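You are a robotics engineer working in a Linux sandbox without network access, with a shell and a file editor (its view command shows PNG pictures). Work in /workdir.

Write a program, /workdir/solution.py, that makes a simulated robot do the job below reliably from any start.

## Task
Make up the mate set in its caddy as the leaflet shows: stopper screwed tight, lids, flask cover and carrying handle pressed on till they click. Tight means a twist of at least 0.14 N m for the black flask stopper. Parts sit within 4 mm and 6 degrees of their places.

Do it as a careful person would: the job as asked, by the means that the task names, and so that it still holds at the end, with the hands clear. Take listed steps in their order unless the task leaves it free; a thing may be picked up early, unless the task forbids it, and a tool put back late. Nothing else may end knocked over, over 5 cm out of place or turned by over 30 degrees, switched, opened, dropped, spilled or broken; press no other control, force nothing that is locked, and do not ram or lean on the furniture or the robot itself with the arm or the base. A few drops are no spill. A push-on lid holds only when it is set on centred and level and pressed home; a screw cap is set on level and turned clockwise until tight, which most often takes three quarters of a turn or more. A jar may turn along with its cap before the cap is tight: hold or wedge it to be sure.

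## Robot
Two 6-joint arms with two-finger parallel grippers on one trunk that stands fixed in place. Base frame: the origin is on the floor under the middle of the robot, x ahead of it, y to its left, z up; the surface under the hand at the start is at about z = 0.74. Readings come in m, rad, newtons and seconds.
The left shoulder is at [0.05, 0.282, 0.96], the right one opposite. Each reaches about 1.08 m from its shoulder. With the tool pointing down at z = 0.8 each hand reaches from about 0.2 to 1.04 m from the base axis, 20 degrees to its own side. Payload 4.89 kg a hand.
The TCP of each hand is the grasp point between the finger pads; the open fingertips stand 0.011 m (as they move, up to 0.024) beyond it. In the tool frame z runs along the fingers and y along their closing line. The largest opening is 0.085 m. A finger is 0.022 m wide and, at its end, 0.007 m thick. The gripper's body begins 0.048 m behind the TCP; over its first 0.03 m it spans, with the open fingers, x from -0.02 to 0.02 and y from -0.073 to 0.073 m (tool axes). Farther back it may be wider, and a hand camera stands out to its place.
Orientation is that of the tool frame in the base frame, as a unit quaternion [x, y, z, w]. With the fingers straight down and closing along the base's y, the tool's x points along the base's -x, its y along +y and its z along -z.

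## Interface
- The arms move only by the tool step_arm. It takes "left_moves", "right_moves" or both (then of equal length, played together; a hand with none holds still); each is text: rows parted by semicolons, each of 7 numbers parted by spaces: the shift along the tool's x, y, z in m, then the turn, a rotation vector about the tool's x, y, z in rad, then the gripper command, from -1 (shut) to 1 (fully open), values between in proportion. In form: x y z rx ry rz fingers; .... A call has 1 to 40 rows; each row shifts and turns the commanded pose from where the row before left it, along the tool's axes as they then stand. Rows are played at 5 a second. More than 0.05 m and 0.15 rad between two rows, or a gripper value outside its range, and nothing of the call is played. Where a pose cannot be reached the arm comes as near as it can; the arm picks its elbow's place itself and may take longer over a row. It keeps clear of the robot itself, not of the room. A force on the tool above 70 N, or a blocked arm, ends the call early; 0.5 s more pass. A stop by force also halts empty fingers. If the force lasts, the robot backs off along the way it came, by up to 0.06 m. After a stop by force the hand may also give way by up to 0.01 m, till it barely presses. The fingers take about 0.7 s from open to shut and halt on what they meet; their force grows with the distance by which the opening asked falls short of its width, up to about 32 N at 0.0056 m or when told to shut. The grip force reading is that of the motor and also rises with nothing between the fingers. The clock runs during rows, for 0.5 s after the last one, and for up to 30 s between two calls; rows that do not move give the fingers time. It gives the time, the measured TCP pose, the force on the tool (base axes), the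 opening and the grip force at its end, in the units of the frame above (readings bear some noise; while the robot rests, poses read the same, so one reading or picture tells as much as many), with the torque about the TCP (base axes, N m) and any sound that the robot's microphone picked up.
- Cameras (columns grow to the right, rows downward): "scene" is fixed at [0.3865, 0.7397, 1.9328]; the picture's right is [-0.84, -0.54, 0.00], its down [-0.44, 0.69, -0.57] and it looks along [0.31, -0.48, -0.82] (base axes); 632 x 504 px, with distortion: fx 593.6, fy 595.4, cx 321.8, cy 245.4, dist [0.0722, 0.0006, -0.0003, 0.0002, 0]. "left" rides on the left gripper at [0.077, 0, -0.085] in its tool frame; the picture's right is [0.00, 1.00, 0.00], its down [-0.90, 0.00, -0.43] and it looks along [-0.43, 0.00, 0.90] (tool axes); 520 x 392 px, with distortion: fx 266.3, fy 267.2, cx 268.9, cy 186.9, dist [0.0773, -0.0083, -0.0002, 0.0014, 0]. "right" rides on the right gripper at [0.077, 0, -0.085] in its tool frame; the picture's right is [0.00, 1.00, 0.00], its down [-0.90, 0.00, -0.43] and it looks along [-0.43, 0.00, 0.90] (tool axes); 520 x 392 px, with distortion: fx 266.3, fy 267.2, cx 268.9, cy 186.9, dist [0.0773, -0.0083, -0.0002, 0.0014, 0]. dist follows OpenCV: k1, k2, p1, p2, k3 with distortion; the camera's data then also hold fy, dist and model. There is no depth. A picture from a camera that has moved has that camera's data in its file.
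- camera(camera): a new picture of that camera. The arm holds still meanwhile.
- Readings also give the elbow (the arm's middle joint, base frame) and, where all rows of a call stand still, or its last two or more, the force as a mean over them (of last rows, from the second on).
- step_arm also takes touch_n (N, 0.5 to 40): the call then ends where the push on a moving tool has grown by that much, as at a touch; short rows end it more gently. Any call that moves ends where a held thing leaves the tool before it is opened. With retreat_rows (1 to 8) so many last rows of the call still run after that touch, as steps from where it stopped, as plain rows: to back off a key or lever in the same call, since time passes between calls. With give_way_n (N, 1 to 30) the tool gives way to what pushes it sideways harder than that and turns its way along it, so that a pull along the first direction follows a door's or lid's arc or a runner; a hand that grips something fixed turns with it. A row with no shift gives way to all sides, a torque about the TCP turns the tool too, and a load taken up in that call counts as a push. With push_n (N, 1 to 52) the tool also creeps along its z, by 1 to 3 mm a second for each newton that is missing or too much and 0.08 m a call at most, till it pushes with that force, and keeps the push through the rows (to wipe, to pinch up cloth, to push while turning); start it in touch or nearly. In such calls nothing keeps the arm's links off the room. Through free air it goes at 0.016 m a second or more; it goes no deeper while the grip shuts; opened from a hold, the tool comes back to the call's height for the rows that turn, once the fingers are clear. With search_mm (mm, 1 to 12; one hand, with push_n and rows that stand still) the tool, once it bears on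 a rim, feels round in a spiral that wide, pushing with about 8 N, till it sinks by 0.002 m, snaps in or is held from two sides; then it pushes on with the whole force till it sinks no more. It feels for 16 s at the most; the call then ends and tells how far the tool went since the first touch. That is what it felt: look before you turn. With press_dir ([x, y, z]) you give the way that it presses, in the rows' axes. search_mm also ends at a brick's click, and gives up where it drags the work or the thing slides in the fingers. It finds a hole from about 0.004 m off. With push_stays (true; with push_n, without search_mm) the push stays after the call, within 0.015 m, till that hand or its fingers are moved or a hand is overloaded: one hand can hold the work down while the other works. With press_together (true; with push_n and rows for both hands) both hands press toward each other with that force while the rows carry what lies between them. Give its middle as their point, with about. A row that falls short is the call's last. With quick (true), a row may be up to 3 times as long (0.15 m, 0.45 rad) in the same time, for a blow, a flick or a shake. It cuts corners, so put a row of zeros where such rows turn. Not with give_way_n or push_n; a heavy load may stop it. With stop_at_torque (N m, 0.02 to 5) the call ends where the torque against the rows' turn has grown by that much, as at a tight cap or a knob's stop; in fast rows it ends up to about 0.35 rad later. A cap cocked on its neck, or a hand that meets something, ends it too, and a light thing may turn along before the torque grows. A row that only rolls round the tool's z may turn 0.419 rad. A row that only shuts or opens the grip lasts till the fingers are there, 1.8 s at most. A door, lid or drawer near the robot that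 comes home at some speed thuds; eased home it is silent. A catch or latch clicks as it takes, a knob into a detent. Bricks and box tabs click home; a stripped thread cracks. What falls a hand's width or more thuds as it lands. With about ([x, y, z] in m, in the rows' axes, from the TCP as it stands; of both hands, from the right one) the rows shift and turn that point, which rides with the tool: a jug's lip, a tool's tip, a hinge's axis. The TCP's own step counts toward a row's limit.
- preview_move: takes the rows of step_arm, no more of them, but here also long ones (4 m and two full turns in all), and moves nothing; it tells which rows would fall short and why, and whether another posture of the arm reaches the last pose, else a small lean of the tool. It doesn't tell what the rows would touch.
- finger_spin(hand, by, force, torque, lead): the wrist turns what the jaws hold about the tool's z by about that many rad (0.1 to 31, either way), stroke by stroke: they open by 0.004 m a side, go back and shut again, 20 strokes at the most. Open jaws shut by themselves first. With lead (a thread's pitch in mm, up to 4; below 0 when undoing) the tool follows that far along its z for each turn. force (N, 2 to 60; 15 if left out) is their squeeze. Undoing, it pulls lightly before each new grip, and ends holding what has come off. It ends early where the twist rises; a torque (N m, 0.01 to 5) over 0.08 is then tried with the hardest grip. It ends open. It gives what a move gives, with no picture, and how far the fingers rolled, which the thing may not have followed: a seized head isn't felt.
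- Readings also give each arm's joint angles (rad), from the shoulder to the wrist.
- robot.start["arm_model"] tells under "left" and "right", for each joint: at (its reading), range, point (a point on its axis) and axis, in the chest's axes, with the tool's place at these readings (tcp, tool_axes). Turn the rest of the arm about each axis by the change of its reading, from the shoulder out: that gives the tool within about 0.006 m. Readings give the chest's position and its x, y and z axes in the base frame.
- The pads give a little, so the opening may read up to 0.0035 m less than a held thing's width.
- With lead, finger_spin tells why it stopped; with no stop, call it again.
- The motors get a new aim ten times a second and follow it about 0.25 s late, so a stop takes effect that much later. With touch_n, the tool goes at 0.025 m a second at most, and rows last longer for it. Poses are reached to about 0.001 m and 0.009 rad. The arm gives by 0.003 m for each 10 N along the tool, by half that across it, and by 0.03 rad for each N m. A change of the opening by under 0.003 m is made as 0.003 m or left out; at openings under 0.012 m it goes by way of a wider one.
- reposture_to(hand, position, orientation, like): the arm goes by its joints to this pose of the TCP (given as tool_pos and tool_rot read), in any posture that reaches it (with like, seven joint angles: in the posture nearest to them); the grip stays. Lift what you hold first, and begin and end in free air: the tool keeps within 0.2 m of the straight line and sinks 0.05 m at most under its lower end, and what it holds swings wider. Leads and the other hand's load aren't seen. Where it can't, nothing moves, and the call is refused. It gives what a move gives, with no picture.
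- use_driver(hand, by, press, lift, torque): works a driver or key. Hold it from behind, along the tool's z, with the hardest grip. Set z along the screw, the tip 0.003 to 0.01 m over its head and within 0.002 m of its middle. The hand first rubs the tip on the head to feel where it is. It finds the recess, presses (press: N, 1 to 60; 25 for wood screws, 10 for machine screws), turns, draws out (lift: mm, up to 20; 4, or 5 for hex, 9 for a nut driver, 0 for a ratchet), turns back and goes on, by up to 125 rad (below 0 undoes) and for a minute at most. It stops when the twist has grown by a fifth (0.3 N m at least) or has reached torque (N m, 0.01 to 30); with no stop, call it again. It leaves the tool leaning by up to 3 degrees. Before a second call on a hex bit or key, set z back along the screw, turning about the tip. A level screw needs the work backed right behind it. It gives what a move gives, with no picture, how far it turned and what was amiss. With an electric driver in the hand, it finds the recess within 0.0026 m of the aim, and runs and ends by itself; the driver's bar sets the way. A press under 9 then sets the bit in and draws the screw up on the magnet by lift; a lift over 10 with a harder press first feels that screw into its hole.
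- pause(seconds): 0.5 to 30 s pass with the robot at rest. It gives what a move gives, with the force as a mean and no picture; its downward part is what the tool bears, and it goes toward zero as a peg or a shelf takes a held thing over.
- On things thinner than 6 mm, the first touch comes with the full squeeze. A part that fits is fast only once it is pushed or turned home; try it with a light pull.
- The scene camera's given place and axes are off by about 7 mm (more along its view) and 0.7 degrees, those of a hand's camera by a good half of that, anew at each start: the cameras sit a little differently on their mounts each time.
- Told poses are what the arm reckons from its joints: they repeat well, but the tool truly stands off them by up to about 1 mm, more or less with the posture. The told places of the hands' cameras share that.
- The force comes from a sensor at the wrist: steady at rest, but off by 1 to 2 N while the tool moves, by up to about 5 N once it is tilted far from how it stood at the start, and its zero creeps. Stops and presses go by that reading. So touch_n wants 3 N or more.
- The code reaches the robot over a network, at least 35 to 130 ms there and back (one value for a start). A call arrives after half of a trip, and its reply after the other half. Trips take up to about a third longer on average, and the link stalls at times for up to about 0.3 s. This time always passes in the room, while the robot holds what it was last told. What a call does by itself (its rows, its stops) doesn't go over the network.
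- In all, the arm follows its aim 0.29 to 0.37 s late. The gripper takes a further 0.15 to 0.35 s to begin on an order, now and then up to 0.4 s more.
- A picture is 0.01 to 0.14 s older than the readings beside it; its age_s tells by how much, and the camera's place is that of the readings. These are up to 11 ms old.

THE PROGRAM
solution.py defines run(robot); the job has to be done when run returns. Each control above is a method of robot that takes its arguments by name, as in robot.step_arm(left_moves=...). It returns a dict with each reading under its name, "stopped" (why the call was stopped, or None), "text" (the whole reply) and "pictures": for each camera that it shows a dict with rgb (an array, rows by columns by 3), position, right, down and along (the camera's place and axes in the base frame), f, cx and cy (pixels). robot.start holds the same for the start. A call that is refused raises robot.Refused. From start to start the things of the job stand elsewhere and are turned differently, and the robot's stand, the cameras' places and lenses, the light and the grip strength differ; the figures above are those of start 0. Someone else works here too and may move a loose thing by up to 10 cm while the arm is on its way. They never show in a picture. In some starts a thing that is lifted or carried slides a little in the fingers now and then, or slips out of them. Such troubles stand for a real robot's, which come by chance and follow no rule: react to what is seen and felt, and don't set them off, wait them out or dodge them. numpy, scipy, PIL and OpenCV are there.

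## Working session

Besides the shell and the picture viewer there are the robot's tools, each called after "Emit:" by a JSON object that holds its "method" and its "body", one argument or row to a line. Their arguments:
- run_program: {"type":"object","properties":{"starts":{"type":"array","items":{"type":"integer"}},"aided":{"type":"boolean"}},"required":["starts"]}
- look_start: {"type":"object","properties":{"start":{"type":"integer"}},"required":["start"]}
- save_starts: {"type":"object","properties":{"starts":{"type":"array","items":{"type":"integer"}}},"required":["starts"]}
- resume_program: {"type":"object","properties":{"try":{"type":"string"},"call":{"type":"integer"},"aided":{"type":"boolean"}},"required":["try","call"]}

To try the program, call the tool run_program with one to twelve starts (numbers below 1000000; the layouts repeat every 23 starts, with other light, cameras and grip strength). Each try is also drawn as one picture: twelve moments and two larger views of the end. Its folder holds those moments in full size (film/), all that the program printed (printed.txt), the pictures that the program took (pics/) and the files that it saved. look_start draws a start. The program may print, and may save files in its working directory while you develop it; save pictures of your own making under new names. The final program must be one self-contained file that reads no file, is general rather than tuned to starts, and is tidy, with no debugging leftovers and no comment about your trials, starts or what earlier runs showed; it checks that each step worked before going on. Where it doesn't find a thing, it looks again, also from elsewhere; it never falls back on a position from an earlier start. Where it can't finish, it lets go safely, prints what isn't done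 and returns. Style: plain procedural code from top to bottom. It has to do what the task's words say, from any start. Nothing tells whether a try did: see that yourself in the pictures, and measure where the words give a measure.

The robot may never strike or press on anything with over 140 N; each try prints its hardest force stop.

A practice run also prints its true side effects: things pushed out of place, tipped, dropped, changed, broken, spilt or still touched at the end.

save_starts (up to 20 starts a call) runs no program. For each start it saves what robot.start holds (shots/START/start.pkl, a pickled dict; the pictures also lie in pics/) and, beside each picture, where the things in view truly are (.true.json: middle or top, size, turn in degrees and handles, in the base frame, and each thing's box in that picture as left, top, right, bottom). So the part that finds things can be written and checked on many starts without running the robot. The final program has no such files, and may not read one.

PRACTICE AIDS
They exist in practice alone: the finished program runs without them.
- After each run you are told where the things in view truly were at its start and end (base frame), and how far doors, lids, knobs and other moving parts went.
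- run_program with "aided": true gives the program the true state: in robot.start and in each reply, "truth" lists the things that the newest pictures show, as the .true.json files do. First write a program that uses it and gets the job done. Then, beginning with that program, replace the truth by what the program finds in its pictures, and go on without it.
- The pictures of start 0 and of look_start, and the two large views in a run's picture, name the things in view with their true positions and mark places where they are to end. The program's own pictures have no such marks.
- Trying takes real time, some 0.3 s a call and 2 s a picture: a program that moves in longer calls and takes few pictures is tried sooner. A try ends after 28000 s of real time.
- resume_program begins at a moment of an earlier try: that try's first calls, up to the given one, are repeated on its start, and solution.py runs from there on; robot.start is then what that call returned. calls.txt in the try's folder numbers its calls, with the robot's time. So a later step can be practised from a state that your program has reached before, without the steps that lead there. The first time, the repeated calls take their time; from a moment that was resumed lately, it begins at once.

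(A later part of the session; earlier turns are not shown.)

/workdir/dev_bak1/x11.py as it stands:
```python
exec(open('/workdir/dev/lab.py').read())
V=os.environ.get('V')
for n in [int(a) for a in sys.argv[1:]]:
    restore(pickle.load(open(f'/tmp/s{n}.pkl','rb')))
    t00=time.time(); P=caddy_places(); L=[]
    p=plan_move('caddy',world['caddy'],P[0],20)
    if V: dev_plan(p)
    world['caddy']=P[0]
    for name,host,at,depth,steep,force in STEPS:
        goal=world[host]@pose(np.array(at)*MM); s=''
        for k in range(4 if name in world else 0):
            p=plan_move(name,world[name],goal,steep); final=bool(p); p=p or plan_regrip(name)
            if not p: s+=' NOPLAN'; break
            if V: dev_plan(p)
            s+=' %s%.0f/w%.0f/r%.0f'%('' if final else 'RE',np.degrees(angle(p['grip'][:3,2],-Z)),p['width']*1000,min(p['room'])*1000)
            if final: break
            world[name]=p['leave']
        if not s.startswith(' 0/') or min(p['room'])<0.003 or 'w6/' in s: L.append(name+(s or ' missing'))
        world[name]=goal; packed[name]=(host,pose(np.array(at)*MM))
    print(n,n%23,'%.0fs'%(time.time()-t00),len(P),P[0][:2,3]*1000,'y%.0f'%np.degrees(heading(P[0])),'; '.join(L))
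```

View /workdir/v/a.png

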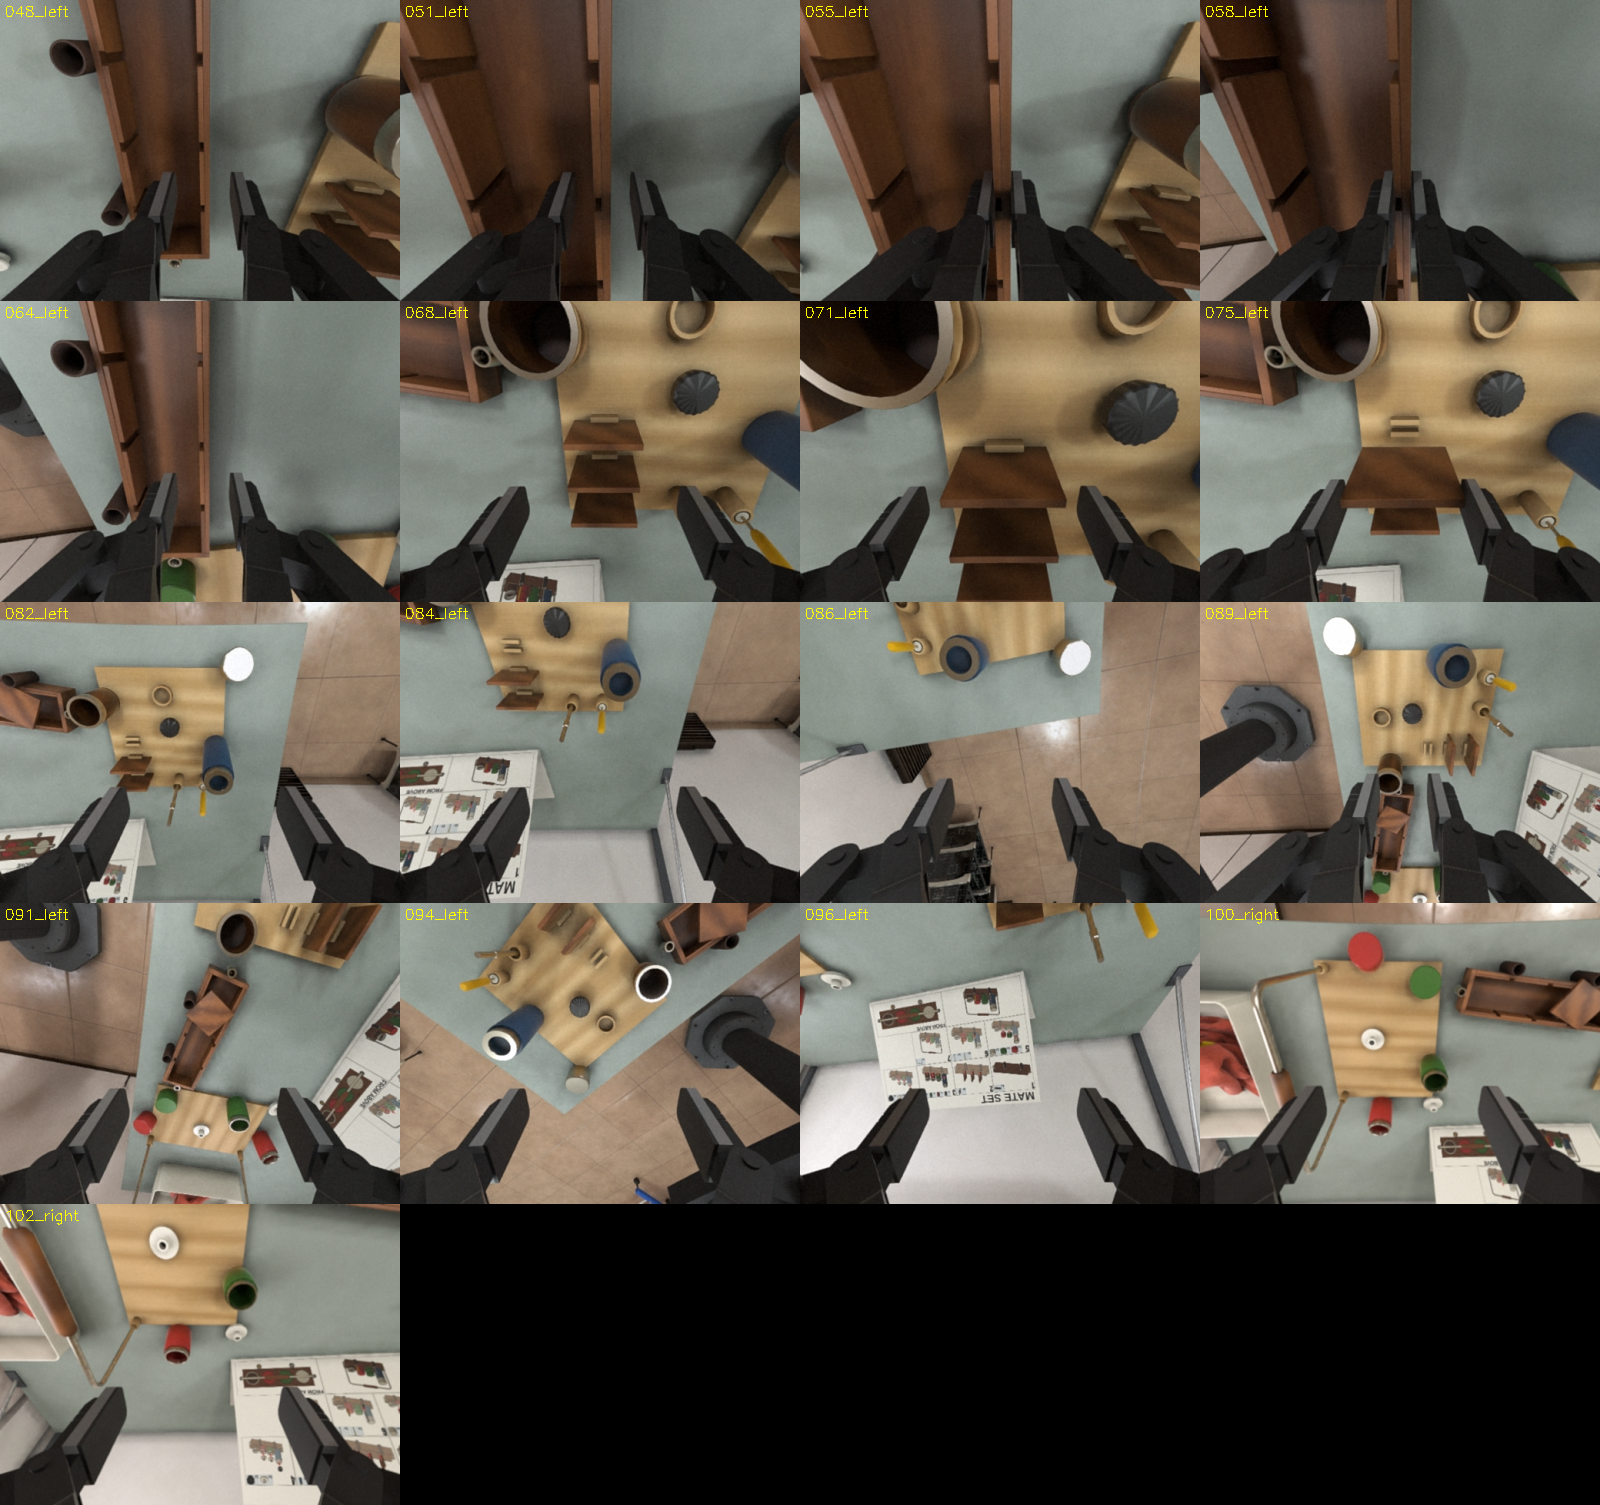

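```bash
cd /workdir; grep -n "^def \|^class " solution.py | awk -F: '{printf "%s:%s; ", $1, $2}' | sed 's/def //g' | cut -c1-6000; echo; grep -n "divider" solution.py | cut -c1-190
```

```text
23:class Trouble(Exception); 29:unit(v); 33:pose(at=(0, 0, 0), axes=None); 41:turn(vector); 45:inverse(T); 49:apply(T, points); 53:nudge(six); 57:difference(A, B); 63:angle(a, b); 67:swing(a, b); 75:flat(x, y, z, yaw); 79:compass(yaw); 83:circle(count); 92:rod(a, b, radius, colour='table', rims='', caps='', bore=0); 97:drum(low, high, radius, colour='table', rims='ab', caps='', x=0, y=0, bore=0); 101:box(xs, ys, zs, colour='table'); 106:spread(a, b, step); 111:line(a, b, step=4); 116:ring(middle, radius, axis=Z); 123:frame(xs, ys, z, step=4); 128:cage(xs, ys, zs, step=4); 133:model(rods=(), boxes=(), edges=(), **more); 170:distance(m, points); 185:hidden(m, points, eye, grow); 207:outline(m, eye); 231:caddy_model(); 243:left_board_model(); 250:right_board_model(); 256:handle_model(sides); 265:tin_model(colour); 270:cap_model(radius, height, top, colour); 329:other(hand); 333:dot(a, b); 337:facing(at, yaw, lean=0.0); 342:arm_plane(bearing); 347:joints(hand, poses); 365:knuckle_gap(hand, q); 373:reaches(hand, poses, slack=0); 381:skeleton(hand, q); 400:fingertip(width); 405:gripper_balls(width); 421:arm_balls(hand, poses, width, load); 433:load_of(hand); 439:gap_to_things(middles, radii, things); 453:gap_to_arm(middles, radii, hand, at, width); 467:clearance(hand, poses, width, load=None, things=None, slack=0); 483:note_readings(reply, hands); 494:play(robot, hand, steps, **options); 513:steps_along(poses); 517:straight(A, B, step=0.04); 524:sweep(hand, A, B, step); 536:raised(hand, T, height); 546:route(hand, start, goal, margin=0.02); 563:travel(robot, hand, goal); 589:glide(robot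, hand, goal, step=0.03, **options); 594:set_fingers(robot, hand, width); 601:make_view(hand, picture); 612:taken_from(view, tool); 624:table_colour(view); 635:table_grid(step); 639:camera_of(view); 643:pixels(view, points); 653:in_frame(view, spots); 658:in_sight(view, points, things); 684:edge_marks(view, m, T, things); 699:nearest_edges(view, spots, normals, span, wire=False); 722:pads_model(width); 733:fit(views, priors, spans, mounts=(), pivot=None); 788:value_at(chart, spots); 793:as_bytes(layers); 797:shades(view); 821:ridges(view, blur); 832:ridge_support(view, spots, normals, blur); 839:find_mount(hand, views); 855:skin_marks(view, m, T, things); 865:suits(view, points, colours); 871:judge(views, name, T); 897:table_edge(); 901:ground(points); 911:settle(m, R, point, places); 922:around(count, tilt, span=2 * np.pi); 926:attitudes(m); 944:likely_places(name, views, count, heights=(0,)); 979:best_views(views, point, count); 985:patch_of(m); 990:rough_poses(name, views, place, turns, aloft=False); 1018:odd_poses(name, views, place); 1030:headroom(name, T); 1036:refine(name, views, T, spans); 1049:convincing(verdict); 1055:plausible(name, T); 1071:findings(name, views, poses, spans); 1091:certain(found); 1095:sightings(name, views); 1108:adopt_best(name, found); 1114:search(name, views, guesses=()); 1151:look(robot, hand); 1160:park(robot, hand); 1169:survey(robot, number); 1184:calibrate(views); 1191:play_of(name, T); 1196:bedded(name, T); 1206:levelled(name, T); 1223:usual_poses(name); 1230:missing(); 1234:find_missing(views, names); 1240:find_table(views); 1249:learn_room(robot); 1270:move_in_mind(name, T); 1277:fitted(name, views, T, play, spans, pivot=None); 1284:borne_out(verdict); 1289:confirm(name, views); 1299:expect(name, views); 1304:confirm_load(hand, views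); 1318:look_again(robot, number); 1340:look_round(robot, hand, points, things); 1365:close_views(robot, name, points); 1372:inspect(robot, name); 1424:grips_for(name, steepest); 1443:twins(name, T); 1450:ease_of(q); 1455:least_room(hand, tools, shifts, width, things); 1464:best_stance(hand, name, T, G, width); 1487:plan_move(name, start, goals, steepest, useful=lambda goal; 1506:caddy_places(now); 1523:free_poses(name, R, near, count); 1546:resting_poses(name, now); 1557:plan_aside(name); 1561:plan_direct(name, start); 1570:plan_fetch(name, been=()); 1586:plan_clearing(name, planner); 1599:raking_stroke(name, way); 1620:plan_raking(name); 1634:boxed_in(); 1645:plan_screwing(); 1675:let_go(robot, hand, opening); 1684:feel_ground(robot, hand, width); 1692:close_on(robot, hand, name, tool, width, opening); 1711:take(robot, plan); 1726:stance_at(hand, goal); 1733:above(hand, seat); 1738:review_load(robot, hand); 1744:put_aside(robot, hand, goals=()); 1765:rake(robot, name); 1784:vantage(hand, hover, seat, host); 1797:press(robot, hand, force, rows=5); 1802:feel_in(robot, hand, seat); 1825:line_up(robot, hand, seat, watched); 1855:insert(robot, hand, watched); 1876:true_up(robot, top, vessel); 1895:press_from_above(robot, name); 1919:turn_stopper(robot, hand, top, span); 1944:screw_tight(robot); 1997:holder(name); 2001:seat_of(name); 2005:seated(name); 2014:check_seated(name, view); 2022:undone(); 2026:fetch(robot, name, mishaps); 2049:make_room(robot); 2058:place_caddy(robot, mishaps); 2065:pack(robot, name, mishaps); 2092:recover(robot, number); 2106:work(robot); 2135:run(robot); 2144:finish(robot); 

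224:DIVIDERS = ('divider 1', 'divider 2', 'divider 3')
1130:RACKS = {'divider 1': ('left board', 10, -75), 'divider 2': ('left board', 55, -75), 'divider 3': ('left board', 100, -75),
1979:    'divider 1': ('caddy', (-68, 0, 8), 38, 30, 30, [14]),
1980:    'divider 2': ('caddy', (0, 0, 8), 38, 30, 30, [14]),
1981:    'divider 3': ('caddy', (68, 0, 8), 38, 30, 30, [14]),
```

```bash
cd /workdir; python - <<'E'
import cv2,numpy as np
ims=[cv2.imread('runs/045_start293/pics/%s.png'%n) for n in ('082_left','091_left','094_left','100_right')]
cr=[ims[0][40:190,0:150],ims[1][60:210,200:350],ims[2][0:150,330:480],ims[3][40:190,370:520]]
cv2.imwrite('v/a.png',np.hstack([cv2.resize(c,(400,400),interpolation=cv2.INTER_CUBIC) for c in cr]))
E
```

```text
(no output)
```

View /workdir/v/a.png

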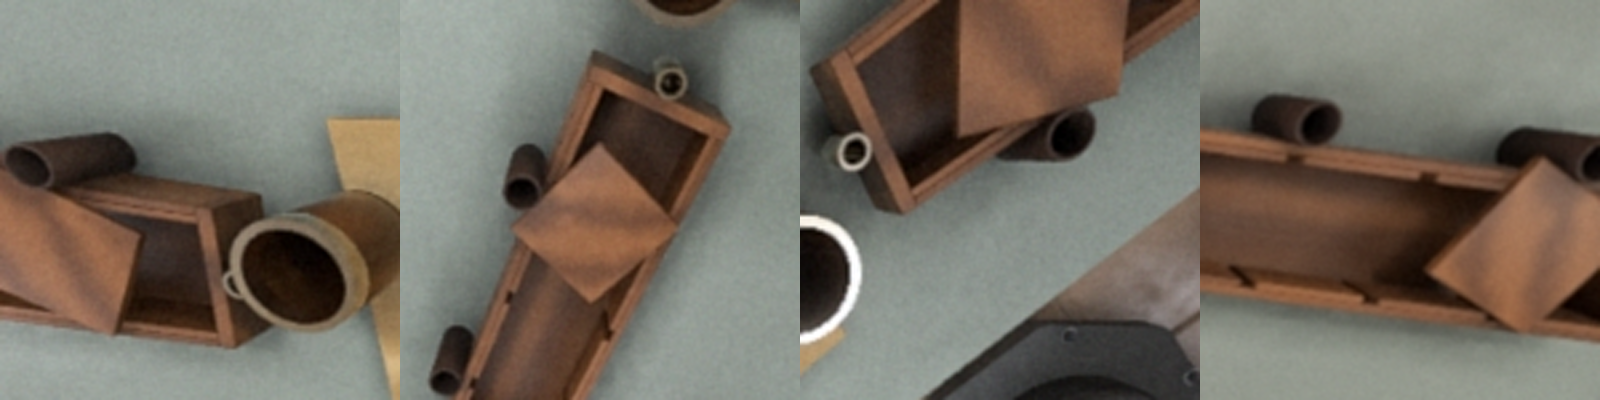

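```bash
cd /workdir; sed -n 274,300p solution.py; sed -n 1388,1645p solution.py
```

```text
MODELS = {
    'table': model(boxes=[box((-8, 830), (-800, 600), (-50, 0))],
                   edges=[line([0, -500, 0], [0, 575, 0], 10), line([0, 575, 0], [300, 575, 0], 10)]),
    'unseen': model(boxes=[box((0, 830), (-1000, 1000), (0, 260))]),
    'tub and wall': model(boxes=[box((105, 465), (-800, -530), (0, 116)), box((-400, 830), (-900, -825), (0, 900)),
                                 box((535, 830), (-900, -765), (0, 900))]),
    'chain': model(boxes=[box((535, 830), (545, 575), (0, 900))]),
    'leaflet': model(boxes=[box((0, 2), (-210, 210), (0, 305), 'white'), box((2, 40), (-208, 208), (25, 295), 'white')],
                     edges=[cage((0, 0.1), (-210, 210), (5.5, 305), 10)], kind='leaflet', size=0.1, colour='white'),
    'left board': dict(left_board_model(), colour='pine'),
    'right board': dict(right_board_model(), colour='pine'),
    'caddy': dict(caddy_model(), colour='brown'),
    'flask': model([drum(0, 128, 27.6, 'blue', caps='a'), drum(128, 142, 24.2, 'steel', 'b')],
                   edges=[ring([0, 0, 142], 15.7)], kind='round', size=0.027, colour='blue'),
    'green tin': tin_model('green'),
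    'red tin': tin_model('red'),
    'mate': model([drum(0, 66, 27.6, 'brown', 'a', 'a'), drum(66, 80, 28.2, 'steel')],
                  edges=[ring([0, 0, 80], 23.7)], kind='round', size=0.027, colour='brown'),
    'stopper': model([drum(0, 13.3, 12.9, 'black', 'a', 'a'), drum(13.3, 26.7, 19.9, 'black', caps='a'),
                      drum(26.7, 29, 18.4, 'black', 'b', 'b')], kind='round', size=0.014, colour='black'),
    'green lid': cap_model(28.4, 36, 28.3, 'green'),
    'red lid': cap_model(28.4, 36, 28.3, 'red'),
    'cover': cap_model(27.6, 40, 26.6, 'steel'),
    'straw': model([drum(0, 6, 4.5, 'steel', 'a'), drum(6, 37, 6.6, 'steel', 'b'), drum(37, 150, 3.3, 'steel', 'b'),
                    drum(96, 112, 4.5, 'steel')], kind='round', size=0.005, colour='steel'),
    'brush': model([drum(0, 40, 6.7, 'white'), drum(40, 66, 1.4, 'steel', ''), drum(66, 124.5, 5.9, 'yellow')],
        found = sightings(name, views)
    if not adopt_best(name, found):
        world.pop(name, None)
        raise Trouble('the %s is not to be seen' % name)
    world[name] = levelled(name, world[name])


# ---------------------------------------------------------------- choosing grips

STANDOFF = 0.07     # the hand comes to a grip, and leaves it, from this far back along its fingers
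LIFT = 0.06         # and lifts a thing off, and lowers it, from this high up
RAKE = 0.05         # what cannot be gripped is shoved this far
WAY_IN = [(0, STANDOFF * k) for k in (0, 0.25, 0.55, 1)] + [(up, STANDOFF) for up in (0.025, 0.05, 0.08, 0.12)]
ENDWISE = pose(Z * 0.038) @ turn(X * np.pi / 2)
ACROSS = pose(Z * 0.033) @ turn(X * np.pi / 2)
ROUND_BAR = [pose(Z * 0.204) @ turn(X * a) @ pose(-Z * 0.204) for a in (-1.57, -1.2, -0.8, 0.8, 1.2, 1.57)]
GRIPS = {   # width; height on the axis that the pads hold, its distance from their tips and from their middle (mm); cost; axes
    'flask': [(55.2, 112, 16, 0, 0), (55.2, 85, 12, 0, 0.2), (55.2, 100, 6, 0, 0.5), (55.2, 50, 8, 0, 0.9)],
    'mate': [(56.4, 68, 16, 0, 0), (56.4, 70, 6, 4, 0.3), (55.2, 45, 8, 0, 0.6)],
    'stopper': [(40, 22, 6, 0, 0), (40, 21, 4, 5, 0.2), (40, 22, 10, 0, 0.3), (40, 17, 4, -4, 0.6)],
    'cover': [(55.2, 24, 15, 0, 0), (55.2, 26, 6, 4, 0.3), (55.2, 14, 5, 4, 0.8)],
    'straw': [(6.6, 132, 14, 0, 0), (6.6, 128, 3, -7, 0.5), (6.6, 126, 1.8, -9, 0.8), (6.6, 78, 3, 0, 0.6), (6.6, 70, 1, 8, 0.9)],
    'brush': [(11.6, 105, 14, 0, 0), (11.6, 112, 3, -7, 0.5), (11.6, 110, 2.5, -8, 0.8), (11.6, 95, 4, 0, 0.6), (11.6, 80, 1, 8, 0.9)],
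    'handle': [(19.8, 204, 13, 0, 0), (19.8, 204, 7, 0, 0.3), *[(19.8, 204, 6, 0, 1, site) for site in ROUND_BAR],
               *[(7.8, 204, 4, 0, 2 + abs(x) * 10, pose(X * x) @ site) for x in (-0.11, -0.07, 0.07, 0.11) for site in ROUND_BAR[::5]]],
    'caddy': [(9, 36, 12, 0, 0, flat(0, 0.0355 * s, 0, yaw)) for s in BOTH for yaw in (0, np.pi)],
    **dict.fromkeys(('green tin', 'red tin'), [(55.2, 56, 13, 0, 0), (55.2, 56, 6, 4, 0.3), (55.2, 40, 8, 0, 0.6),
                                               (55.2, 22, 5, 0, 0.9), (76, 10, 6, 0, 2.5, ENDWISE)]),
    **dict.fromkeys(('green lid', 'red lid'), [(56.8, 22, 14, 0, 0), (56.8, 24, 6, 4, 0.3), (56.8, 12, 5, 4, 0.8)]),
    **dict.fromkeys(DIVIDERS, [(68.6, 56, 12, 0, 0), (68.6, 57, 4, 5, 0.3), (68.6, 62, 1, -10, 0.6), (68.6, 30, 1, 10, 0.9),
                               (6, 54, 14, 0, 0.7, turn(Z * np.pi / 2)), (66, 8, 1, -10, 0.9, ACROSS)]),
    **dict.fromkeys(POURERS, [(17.6, 19, 6.5, 0, 0), (17.6, 18, 4, 6, 0.2), (48.8, 9.5, 4, 0, 0.8)])}

failed_grips = []


def grips_for(name, steepest):
    """Tool poses in a thing's axes, each with the width there and a cost, the cheapest first.

    Grips that cost 2 or more serve only to shift a thing. A kind of grip that has gone wrong twice costs more, and
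    after that it is left out.
    """
    grips = []
    for (width, height, depth, aside, cost, *site), degrees in itertools.product(GRIPS[name], range(-150, 151, 5)):
        pitch, balls = np.radians(degrees), gripper_balls(width * MM)
        pads = pose([-np.sign(pitch) * aside * MM, 0, depth * MM - fingertip(width * MM)])
        G = (site[0] if site else STILL) @ facing(Z * height * MM, 0, pitch) @ pads
        if angle(G[:3, 2], -Z) < np.radians(steepest + 1) and (cost < 1 or abs(degrees) <= 40) and (cost < 2 or steepest > 90):
            alike = sum(known == name and np.linalg.norm(G[:3, 3] - H[:3, 3]) < 0.012 and abs(G[2, 2] - H[2, 2]) < 0.1
                        for known, H in failed_grips)
            if alike < 3 and (distance(MODELS[name], apply(G, balls[:, :3])) - balls[:, 3]).min() > -0.0012:
                grips.append((G, width * MM, cost + abs(pitch) + 0.1 * (pitch > 0) + max(alike - 1, 0)))
    return sorted(grips, key=lambda grip: grip[2])


def twins(name, T):
    """The poses in which a thing looks the same as at T."""
    m = MODELS[name]
    flips = [STILL] + [pose(m['centre']) @ turn(X * np.pi) @ pose(-m['centre'])] * (m['kind'] == 'plate')
    return np.array([T @ F @ turn(Z * a) for F in flips for a in circle({'round': 96, 'caddy': 1}.get(m['kind'], 2))])


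def ease_of(q):
    """How far the joints are from their limits."""
    return np.minimum(np.minimum(q - LOWEST, HIGHEST - q).min(-1), 0.5) - 0.05 * np.abs(q[..., 5])


def least_room(hand, tools, shifts, width, things):
    """For each tool pose, the least room at those shifts (up, and back along the fingers) from it that the arm reaches."""
    if not len(tools):
        return np.zeros(0)
    poses = np.concatenate([pose(Z * up) @ tools @ pose(-Z * back) for up, back in shifts])
    room = np.where(reaches(hand, poses), clearance(hand, poses, width, None, things), 0.04)
    return room.reshape(len(shifts), -1).min(0)


def best_stance(hand, name, T, G, width):
    """How the hand best stands at grip G of a thing at T: its merit, the room it has, its pose and its opening."""
    tools = twins(name, T) @ G
    tools = tools[reaches(hand, tools) & reaches(hand, tools @ pose(-Z * STANDOFF)) & reaches(hand, pose(Z * LIFT) @ tools)]
    tools = tools[(tools @ CAMERA)[:, 2, 3] > world['table'][2, 3] + 0.02]
    tools = tools[::len(tools) // 25 + 1]
    others = {known: U for known, U in world.items() if known != name and not (name == 'caddy' and known in packed)}
    best, shut = (-1, -1, None, None), np.full(len(tools), 0.04)
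    for shifts in ([(0, 0)], [(0.03, 0), (0.07, 0)], [(0.05, 0), (0.1, 0), (0.13, 0), (0.17, 0)]):
        shut = np.minimum(shut, least_room(hand, tools, shifts, width, others))
        tools, shut = tools[shut > 0], shut[shut > 0]
    for spare in (0.024, 0.014, 0.007) if len(tools) else ():
        opening = min(width + spare, WIDEST)
        room = least_room(hand, tools, WAY_IN, opening, {**others, name: T})
        merit = np.minimum(room, 0.01) + 0.5 * np.minimum(shut, 0.01) + 0.004 * ease_of(joints(hand, tools))
        k = merit.argmax()
        if merit[k] > best[0]:
            best = (merit[k], min(room[k], shut[k]), tools[k], opening)
        if best[1] > 0.008:
            break
    return best


def plan_move(name, start, goals, steepest, useful=lambda goal: True):
    """The best way to take a thing at start and leave it at the first useful goal that can be served; or None."""
    grips = grips_for(name, steepest)
    taking = functools.lru_cache(None)(lambda k, hand: best_stance(hand, name, start, *grips[k][:2]))
    for goal in goals:
        best = None
        for (k, (G, width, cost)), hand in itertools.product(enumerate(grips), HANDS):
            if best and best['merit'] > 0.012 - 0.006 * cost:
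                break
            take = taking(k, hand)
            leave = best_stance(hand, name, goal, G, width) if take[1] > 0.001 else take
            merit = min(take[0], leave[0]) + 0.1 * max(take[0], leave[0]) - 0.006 * cost
            if min(take[1], leave[1]) > 0.001 and (not best or merit > best['merit']):
                best = dict(merit=merit, hand=hand, name=name, width=width, take=inverse(start) @ take[2], opening=take[3],
                            grip=G, goal=goal)
        if best and useful(goal):
            return best


def caddy_places(now):
    """Poses for the caddy at which the hands reach their parts' places; with room round it and off the edge at first."""
    m, places = MODELS['caddy'], []
    others = {name: T for name, T in world.items() if name not in ['table', 'caddy', *packed]}
    for x, y, k in np.ndindex(9, 31, 10):
        T = flat(table_edge() + 0.07 + 0.01 * x, 0.01 * y - 0.12, world['table'][2, 3], (k // 5 - 0.5) * np.pi + (k % 5 - 2) * 0.15)
        points = apply(T, m['edges'][::5, :3])
        far = max(np.linalg.norm(apply(T, [-X * end, X * end])[:, :2] - arms[hand]['base'][:2], axis=1).max()
                  for hand, end in zip(HANDS, (0.102, 0.07)))
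        if points[:, 0].min() > table_edge() + 0.02 and far < 0.9:
            cost = 3 * max(far - 0.86, 0) - min(T[0, 3], 0.74) + 0.01 * abs(k % 5 - 2) + 0.004 * abs(difference(now, T)[5])
            places.append((cost, T, points))
    gaps = gap_to_things(np.array([points for _, _, points in places]), np.zeros(len(places[0][2])), others)
    merits = [np.minimum(gap, 0.03) * 4 - cost for gap, (cost, _, _) in zip(gaps, places)]
    return [places[k][1] for k in np.argsort(merits)[::-1] if gaps[k] > 0.008][:8]


def free_poses(name, R, near, count):
    """Poses in which a thing, turned by R, rests on level ground within easy reach and with room round it; the best first."""
    m, places = MODELS[name], table_grid(0.015)
    right, left = sorted(world.get(board, STILL)[1, 3] for board in FIXTURES[:2])
    places = places[(places[:, 0] > table_edge() + 0.06) & (places[:, 0] < 0.95) & (places[:, 1] > right - 0.06) & (places[:, 1] < left + 0.1)]
    poses = settle(m, R, m['centre'], places)
    points = m['hull'][::len(m['hull']) // 60 + 1] @ R[:3, :3].T + poses[:, None, :3, 3]
    body = points if name != 'handle' else patch_of(m)[::9] @ R[:3, :3].T + poses[:, None, :3, 3]
    under = ground(np.concatenate([body + compass(a) * (0.008 + 0.022 * (name == 'handle')) for a in circle(4)], 1))
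    others = {known: T for known, T in world.items() if known not in (name, 'table')}
    marks = np.vstack([apply(T, MODELS[known]['hull']) for known, T in others.items()])
    marks = marks[marks[:, 2] > ground(marks) + 0.003]
    room = cKDTree(marks[:, :2]).query(points[..., :2])[0].min(1)
    out = np.min([np.linalg.norm(places[:, :2] - arm['base'][:2], axis=1) for arm in arms.values()], axis=0)
    merit = np.minimum(room, 0.06) - 0.04 * np.linalg.norm((places - near)[:, :2], axis=1) - np.maximum(out - 0.83, 0)
    merit[(np.ptp(under, axis=1) > 0) | (room < 0.01) | (points[..., 0].min(1) < table_edge() + 0.02)] = -np.inf
    found = []
    while len(found) < count and np.isfinite(merit.max()):
        found.append(poses[merit.argmax()])
        merit[np.linalg.norm(places - places[merit.argmax()], axis=1) < 0.06] = -np.inf
    return found


def resting_poses(name, now):
    """Poses in which a thing can be left: upright, or else lying, best with its top towards the robot; at need from 0.012 m up."""
    if name == 'caddy':
        return caddy_places(now)
    poses = [] if name in ('handle', *SLENDER) else free_poses(name, STILL, now[:3, 3], 6)
    for a in (0, -0.7, 0.7, -1.57, 1.57, -2.4, 2.4, np.pi):
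        R = turn(Z * (a - np.pi / 2)) @ turn(X * np.pi / 2) if name == 'handle' else turn(Z * a) @ turn(-Y * np.pi / 2)
        poses += free_poses(name, R, now[:3, 3], 6 if name == 'handle' else 4)
    return poses + [pose(Z * 0.012) @ T for T in poses if T[2, 2] < 0.5]


def plan_aside(name):
    return plan_move(name, world[name], resting_poses(name, world[name]), 150)


def plan_direct(name, start):
    """The move that takes a part from start straight to its place; or None."""
    goals = caddy_places(start) if name == 'caddy' else [seat_of(name)]
    for steepest in [45 if name == 'caddy' else STEPS[name][4]] + [90] * (name in RACKS):
        plan = plan_move(name, start, goals, steepest)
        if plan:
            return dict(plan, direct=True)


def plan_fetch(name, been=()):
    """The move that takes a part to its place, or else one that leaves it handier, at a pose where it has not yet been."""
    start = world[name]
    plan = plan_direct(name, start)
    if plan:
        return plan
    goals = [T for T in resting_poses(name, start)
             if all(np.linalg.norm((T - U)[:3, 3]) > 0.04 or angle(T[:3, 2], U[:3, 2]) > 0.1 for U in [start, *been])]
    upright = [T for T in goals if T[2, 2] > 0.5]

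    def handy(T):
        return T[2, 2] > 0.5 or headroom(name, T).min() < 0.005 and (plan_move(name, T, upright, 90) or plan_direct(name, levelled(name, T)))

    return plan_move(name, start, goals, 150, handy) or plan_move(name, start, goals, 150)


def plan_clearing(name, planner):
    """A move that takes away a loose thing which keeps the planner from finding a move for a part; or None."""
    hull, lifted = apply(world[name], MODELS[name]['hull']), {}
    loose = [known for known in LOOSE[1:] if known in world and known != name and known not in packed]
    loose.sort(key=lambda known: distance(MODELS[known], apply(inverse(world[known]), hull)).min() + 0.15 * (known in RACKS))
    for known in loose:
        lifted[known] = world.pop(known)
        if planner(name):
            world.update(lifted)
            return plan_aside(known)
    world.update(lifted)


def raking_stroke(name, way):
    """A hand and the pose from which its shut fingertips, going that way, shove a thing along; the lowest there is, or None."""
    m, T = MODELS[name], world[name]
    hull, others = apply(T, m['hull']), {known: U for known, U in world.items() if known != name}
    gaps = gap_to_things(hull + Z * 0.003 + way * np.linspace(0, RAKE + 0.015, 7)[:, None, None], np.zeros(len(hull)), others)
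    if gaps[0] < -0.0045 or gaps.min() < min(gaps[0], 0.002) - 0.001 or hull[:, 0].min() + way[0] * 0.12 < table_edge():
        return None
    path = np.array([pose(way * k) for k in np.arange(-m['reach'] - 0.03, m['reach'], 0.002)])
    for share, lean, yaw, hand in itertools.product((0.3, 0.5, 0.7, 0.82, 0.9), (0, 0.35, 0.7, 0.87, 1.05), circle(12), HANDS):
        height = hull[:, 2].min() + share * min(np.ptp(hull[:, 2]), 0.055) + 0.011 * np.sin(lean)
        tools = path @ facing([*apply(T, m['centre'])[:2], height], yaw, lean) @ pose(-Z * fingertip(0))
        own = clearance(hand, tools, 0, None, {name: T})
        met = np.flatnonzero((own < 0.0015) & (own > -1))
        if len(met) and own[met].min() < -0.002:
            start = tools[max(met[0] - 1, 0)]
            way_in = np.array([start @ pose(-Z * back) for back in np.linspace(0, STANDOFF, 6)])
            stroke = np.array([pose(way * k) @ start for k in np.linspace(0, RAKE, 6)])
            if min(clearance(hand, way_in, 0, None, world).min(), clearance(hand, stroke, 0, None, others).min()) > 0.0005:
                return hand, start


def plan_raking(name):
    """The way in which a thing is best shoved so that it can be gripped, with the hand and its starting pose; or None."""
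    T, best = world[name], (-1, None)
    for way in map(compass, circle(12)):
        stroke = raking_stroke(name, way)
        if stroke:
            world[name] = pose(way * RAKE) @ T
            plan = plan_aside(name)
            world[name] = T
            merit = (plan['merit'] if plan else -0.1) - 0.002 * way[0]
            best = max(best, (merit, (way, *stroke)), key=lambda choice: choice[0])
    return best[1]


def boxed_in():
    """The parts that the hands could no longer fetch once those before them stand in the caddy."""
    before, found = dict(world), []
    for name in STEPS:
        if name in world and STEPS[name][0] in world:
            found += [] if name in RACKS or plan_fetch(name) else [name]
            world[name] = seat_of(name)
    world.update(before)
    return found


def plan_screwing():
```

```bash
cd /workdir; sed -n 1675,1783p solution.py; sed -n 2022,2157p solution.py; cat dev/x93.py; cat dev/x11.py
```

```text
def let_go(robot, hand, opening):
    """Opens the fingers and draws them back."""
    arm = arms[hand]
    if arm['held']:
        world[arm['held']], arm['held'] = arm['at'] @ arm['hold'], None
    set_fingers(robot, hand, opening)
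    glide(robot, hand, arm['at'] @ pose(-Z * STANDOFF), 0.02)


def feel_ground(robot, hand, width):
    """Feels for the ground with the open fingers, and stands so that they will just clear it when shut to that width."""
    arm = arms[hand]
    start, advance = arm['at'], fingertip(width) - fingertip(arm['width'])
    touched = glide(robot, hand, start @ pose(Z * (advance + 0.006)), 0.002, touch_n=4)
    glide(robot, hand, arm['at'] @ pose(-Z * (advance + 0.0006)) if touched else start)


def close_on(robot, hand, name, tool, width, opening):
    """Comes to a grip (a tool pose in the thing's axes), looking on the way, and shuts the fingers there."""
    arm = arms[hand]
    set_fingers(robot, hand, opening)
    travel(robot, hand, world[name] @ tool @ pose(-Z * STANDOFF))
    views = [look(robot, hand)]
    expect(name, views)
    glide(robot, hand, world[name] @ tool @ pose(-Z * (STANDOFF - 0.01)))
    if not glide(robot, hand, world[name] @ tool, touch_n=6) and confirm(name, views + [look(robot, hand)]):
        tips = apply(arm['at'], gripper_balls(width)[gripper_balls(width)[:, 3] == 0, :3])
        if name in RACKS and (tips[:, 2] - ground(tips)).min() < 0.005:
            feel_ground(robot, hand, width)
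        set_fingers(robot, hand, 0)
        if abs(arm['width'] - width) < (0.0015 if name in DIVIDERS else 0.004):
            return
    let_go(robot, hand, opening)
    raise Trouble('the fingers did not get hold of the %s' % name)


def take(robot, plan):
    """Grips a thing as planned and lifts it."""
    hand, name = plan['hand'], plan['name']
    arm = arms[hand]
    park(robot, other(hand))
    failed_grips.append((name, plan['grip']))
    close_on(robot, hand, name, plan['take'], plan['width'], plan['opening'])
    off = difference(world.pop(name) @ plan['take'], arm['at'])
    arm.update(held=name, hold=inverse(plan['grip'] @ nudge(off * [1, 0, 1, 0, 1, 0])), span=plan['width'])
    glide(robot, hand, pose(Z * LIFT) @ arm['at'], 0.02)
    confirm_load(hand, [look(robot, hand)])
    failed_grips.pop()
    lost.pop(name, None)


def stance_at(hand, goal):
    """The twin of the goal at which the held thing is best left, and the opening with which to leave it; or None."""
    arm = arms[hand]
    _, room, tool, opening = best_stance(hand, arm['held'], goal, inverse(arm['hold']), arm['span'])
    return (tool @ arm['hold'], opening) if room > -0.001 else None


def above(hand, seat):
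    """How high the held thing stands over its seat."""
    return (arms[hand]['at'] @ arms[hand]['hold'])[2, 3] - seat[2, 3]


def review_load(robot, hand):
    """Looks whether the held thing has moved in the fingers; a doubtful look changes nothing."""
    with contextlib.suppress(Trouble):
        confirm_load(hand, [look(robot, hand)])


def put_aside(robot, hand, goals=()):
    """Sets the held thing down on the table: at one of the goals, at another resting place, or else just as it hangs."""
    arm, name = arms[hand], arms[hand]['held']
    park(robot, other(hand))
    now = arm['at'] @ arm['hold']
    for goal in [*goals, *resting_poses(name, now), *free_poses(name, pose(axes=now[:3, :3]), now[:3, 3], 6)]:
        goal, opening = stance_at(hand, goal) or (None, None)
        if opening and route(hand, arm['at'], pose(Z * 0.03) @ goal @ inverse(arm['hold'])):
            break
    else:
        raise Trouble('there is no place to set the %s down' % name)
    travel(robot, hand, pose(Z * 0.03) @ goal @ inverse(arm['hold']))
    review_load(robot, hand)
    glide(robot, hand, pose(Z * 0.025) @ goal @ inverse(arm['hold']))
    glide(robot, hand, pose(-Z * 0.008) @ goal @ inverse(arm['hold']), 0.003, touch_n=5)
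    let_go(robot, hand, opening)
    world[name] = pose(-Z * headroom(name, goal).min()) @ goal
    if not confirm(name, [look(robot, hand)]):
        inspect(robot, name)


def rake(robot, name):
    """Shoves a thing with the shut fingertips to where it has more room; tells whether there was a way to do that."""
    way, hand, start = plan_raking(name) or (None, None, None)
    if not hand:
        return False
    arm, before = arms[hand], apply(world[name], MODELS[name]['centre'])
    park(robot, other(hand))
    set_fingers(robot, hand, 0)
    travel(robot, hand, start @ pose(-Z * STANDOFF))
    confirm(name, [look(robot, hand)])
    shift = apply(world[name], MODELS[name]['centre']) - before
    glide(robot, hand, pose(way * (way @ shift)) @ start, touch_n=4)
    glide(robot, hand, pose(way * RAKE) @ arm['at'], 0.002, touch_n=15)
    glide(robot, hand, pose(-way * 0.003) @ arm['at'] @ pose(-Z * STANDOFF), 0.01)
    world[name], lost[name] = pose(way * RAKE) @ world[name], before + way * RAKE
    failed_grips.clear()
    return True


def undone():
    return [name for name in ('caddy', *STEPS) if name not in done]


def fetch(robot, name, mishaps):
    """Takes a part so that it can be put in; if need be, first clears a neighbour away, shoves it or changes its attitude."""
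    been = []
    for _ in range(7):
        world[name] = levelled(name, world[name])
        tilted = angle(world[name][:3, 2], Z) > (0.1 if name in RACKS else 0.001)
        if tilted or name in lost or name not in RACKS and (mishaps or name == 'stopper'):
            inspect(robot, name)
        been.append(world[name])
        plan = plan_fetch(name, been) or plan_clearing(name, functools.partial(plan_fetch, been=been))
        awkward = name in lost and sum(known == name for known, _ in failed_grips) > 2
        if (awkward or not plan) and rake(robot, name):
            continue
        if not plan:
            failed_grips.clear()
            break
        take(robot, plan)
        if 'direct' in plan:
            return
        put_aside(robot, plan['hand'], [plan['goal'], pose(Z * 0.004) @ plan['goal']])
    raise Trouble('there is no way to grip the %s' % name)


def make_room(robot):
    """While the caddy is still empty, brings in what would be out of reach behind it later."""
    for name in boxed_in():
        plan = plan_aside(name) or plan_clearing(name, plan_aside)
        if plan:
            take(robot, plan)
            put_aside(robot, plan['hand'], [plan['goal']])


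def place_caddy(robot, mishaps):
    """Sets the caddy where both hands can work on it."""
    if not holder('caddy'):
        fetch(robot, 'caddy', mishaps)
    put_aside(robot, holder('caddy'))


def pack(robot, name, mishaps):
    """Puts one part in its place and makes it fast.

    One that will not go home is set on anew; but never a stopper that sits in the neck, for it would lift the flask.
    """
    if holder(name) and (mishaps % 2 == 0 and name not in RACKS or not stance_at(holder(name), seat_of(name))):
        put_aside(robot, holder(name))
    if not packed and not holder(name):
        make_room(robot)
    if name == 'stopper' and mishaps and seated(name):
        packed.pop(name, None)
        inspect(robot, name)
    if not seated(name) or name in packed and mishaps in (2, 4):
        packed.pop(name, None)
        if not holder(name):
            fetch(robot, name, mishaps)
        insert(robot, holder(name), mishaps % 2 == 1 or mishaps in (2, 4) and name in RACKS)
    packed.setdefault(name, (STEPS[name][0], pose(np.array(STEPS[name][1]) * MM)))
    if name == 'stopper':
        screw_tight(robot)
    elif name in CLICKING + SNUG and name not in done:
        press_from_above(robot, name)
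    done.add(name)
    if name in TOPS:
        true_up(robot, name, TOPS[name])


def recover(robot, number):
    """After a mishap: feels whether the loads are still there, lets go of anything else, and looks at the table again."""
    for hand in HANDS:
        name, arms[hand]['held'] = arms[hand]['held'], None
        if name:
            set_fingers(robot, hand, 0)
            arms[hand]['held'] = name if arms[hand]['width'] > 0.003 else None
            lost[name] = apply(arms[hand]['at'] @ arms[hand]['hold'], MODELS[name]['centre'])
        elif arms[hand]['grip'] == -1 and arms[hand]['width'] > 0.005:
            let_go(robot, hand, arms[hand]['width'] + 0.014)
        glide(robot, hand, raised(hand, arms[hand]['at'], min(arms[hand]['at'][2, 3] + 0.05, 1.1)), 0.02)
    look_again(robot, number)


def work(robot):
    """Takes the steps in their order. After a mishap it looks round and tries again; at the end it looks round once more."""
    mishaps, shaken, checked = collections.Counter(), False, False
    while True:
        name = (undone() + ['set'])[0]
        if name == 'set' and checked:
            return
        try:
            if shaken or name == 'set':
                recover(robot, mishaps[name] // 2 + (name in missing() and mishaps[name] == 0))
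                shaken, checked = False, name == 'set'
                continue
            for hand in HANDS:
                if arms[hand]['held'] not in (None, name):
                    put_aside(robot, hand)
            if name in missing():
                inspect(robot, name)
            if name == 'caddy':
                place_caddy(robot, mishaps[name])
            else:
                pack(robot, name, mishaps[name])
            done.add(name)
            wary.clear()
        except (Trouble, robot.Refused) as trouble:
            mishaps[name], shaken = mishaps[name] + 1, True
            if mishaps[name] > 8:
                raise Trouble(trouble)


def run(robot):
    for hand, side in zip(HANDS, BOTH):
        arms[hand] = dict(side=side, base=np.array(robot.start['chest position']) + [0.06, 0.42 * side, 0], grip=1.0,
                          offset=np.zeros(3), held=None, hold=None, clicked=False, camera=CAMERA, white=np.full(3, 160.0))
    note_readings(robot.start, HANDS)
    learn_room(robot)
    finish(robot)


def finish(robot):
    try:
        work(robot)
    except Trouble as trouble:
        print('Stopped: %s.' % trouble)
    for hand in HANDS:
        with contextlib.suppress(Trouble, robot.Refused):
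            if arms[hand]['held']:
                put_aside(robot, hand)
        with contextlib.suppress(Trouble, robot.Refused):
            if arms[hand]['held'] and glide(robot, hand, pose(-Z * 0.35) @ arms[hand]['at'], 0.004, touch_n=5):
                let_go(robot, hand, WIDEST)
            park(robot, hand)
    print('Not done: %s.' % ', '.join(undone()) if undone() else 'The set is made up.')
exec(open('/workdir/dev/lab.py').read())
load(23); d='/workdir/runs/%s/pics/'%sys.argv[1]; V=[]
fs=[f for f in sorted(glob.glob(d+'*.png')) if '/000_' not in f][:14]
for f,s in zip(fs,SURVEYS[0]*2):
    h=f[:-4].split('_')[-1]; p=json.load(open(f[:-4]+'.json')); p['rgb']=cv2.imread(f)[...,::-1].copy(); arms[h]['width']=s[4]; V.append(make_view(h,p))
survey=lambda r,k:[V,[]][k]; glide=lambda *a,**k:None; dev_report=lambda v:None
learn_room(None); print(missing()); pickle.dump(dev_state(),open('/tmp/s%s.pkl'%sys.argv[1].split('start')[1],'wb'))
exec(open('/workdir/dev/lab.py').read())
V=os.environ.get('V')
if os.environ.get('OLD'): KNUCKLES=KNUCKLES*10
def rake(*a): return False
def state_of(a):
    if '_' in a:
        d=glob.glob(f'/workdir/runs/{a}/')[0]; f=min(glob.glob(d+'state_*.pkl'),key=lambda f:int(f.split('_')[-1][:-4])); return pickle.load(open(f,'rb'))
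    return pickle.load(open(f'/tmp/s{a}.pkl','rb'))
def route1(h,T):
    if not route(h,arms[h]['at'],T): raise Trouble()
for a in sys.argv[1:]:
    restore(state_of(a)); done.clear()
    for h in HANDS: arms[h]['at']=facing([0.5,0.5*arms[h]['side'],1.1],0)
    t00=time.time(); P=caddy_places(world['caddy']); L=[]; S=[]
    def inspect(*a): pass
    def take(robot,p):
        if V: dev_plan(p)
        h=p['hand']; a=arms[h]; home=a['at']; nm=p['name']; t=world[nm]@p['take']; l=p['leave']@p['grip']; a['width']=p['opening']; stage='in'
        try:
            route1(h,t@pose(-Z*STANDOFF)); stage='carry'; W=world.pop(nm)
            try:
                a.update(held=nm,hold=inverse(p['grip']),width=p['width'],at=pose(Z*LIFT)@t)
                route1(h,pose(Z*((STEPS[nm][2]+20)*MM if 'direct' in p else 0.03))@l); stage='out'
                world[nm]=p['leave']; a.update(held=None,width=p['parting'],at=l@pose(-Z*STANDOFF)); route1(h,home)
            finally: world[nm]=W
        except Trouble: S.append('NOROUTE-'+stage)
        a.update(held=None,at=home,width=0.085)
        S.append('%s%s%.0f/w%.0f/r%.0f'%(p['hand'][0],'' if p['name']==name else '['+p['name']+']',np.degrees(angle(p['grip'][:3,2],-Z)),p['width']*1000,min(p['room'])*1000)+('' if 'direct' in p else '>T%.0f'%np.degrees(angle(p['goal'][:3,2],Z)))); DEV['p']=p
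    def put_aside(robot,h,g): T=DEV['p']['leave']; nm=DEV['p']['name']; world[nm]=pose(-Z*headroom(nm,T).min())@T
    name='caddy'
    p=plan_aside('caddy')
    if not p: L.append('caddy NOPLAN')
    world['caddy']=p['goal'] if p else P[0]; C=world['caddy']
    S.clear(); t1=time.time(); make_room(None); L.append('room %.0fs '%(time.time()-t1)+' '.join(S))
    for name in STEPS:
        S.clear()
        if name not in world: S.append('missing')
        else:
            try: fetch(None,name,0)
            except Trouble: S.append('NOPLAN')
        s=' '.join(S)
        if len(S)>1 or 'NO' in s or np.degrees(angle(DEV['p']['grip'][:3,2],-Z))>16 or min(DEV['p']['room'])<0.002 or 'w6/' in s: L.append(name+' '+s)
        world[name]=seat_of(name); packed[name]=(STEPS[name][0],pose(np.array(STEPS[name][1])*MM))
        if name=='stopper':
            try:
                h,T,st=plan_screwing(); L.append('screw %s z%.0f az%.0f n%d'%(h[0],T[2,3]*1000,np.degrees(np.arctan2(T[1,2],T[0,2])),len(st)))
            except Trouble: L.append('screw NOPLAN')
    print(a,'%.0fs'%(time.time()-t00),len(P),C[:2,3]*1000,'y%.0f'%np.degrees(heading(C)),'; '.join(L),flush=True)
```

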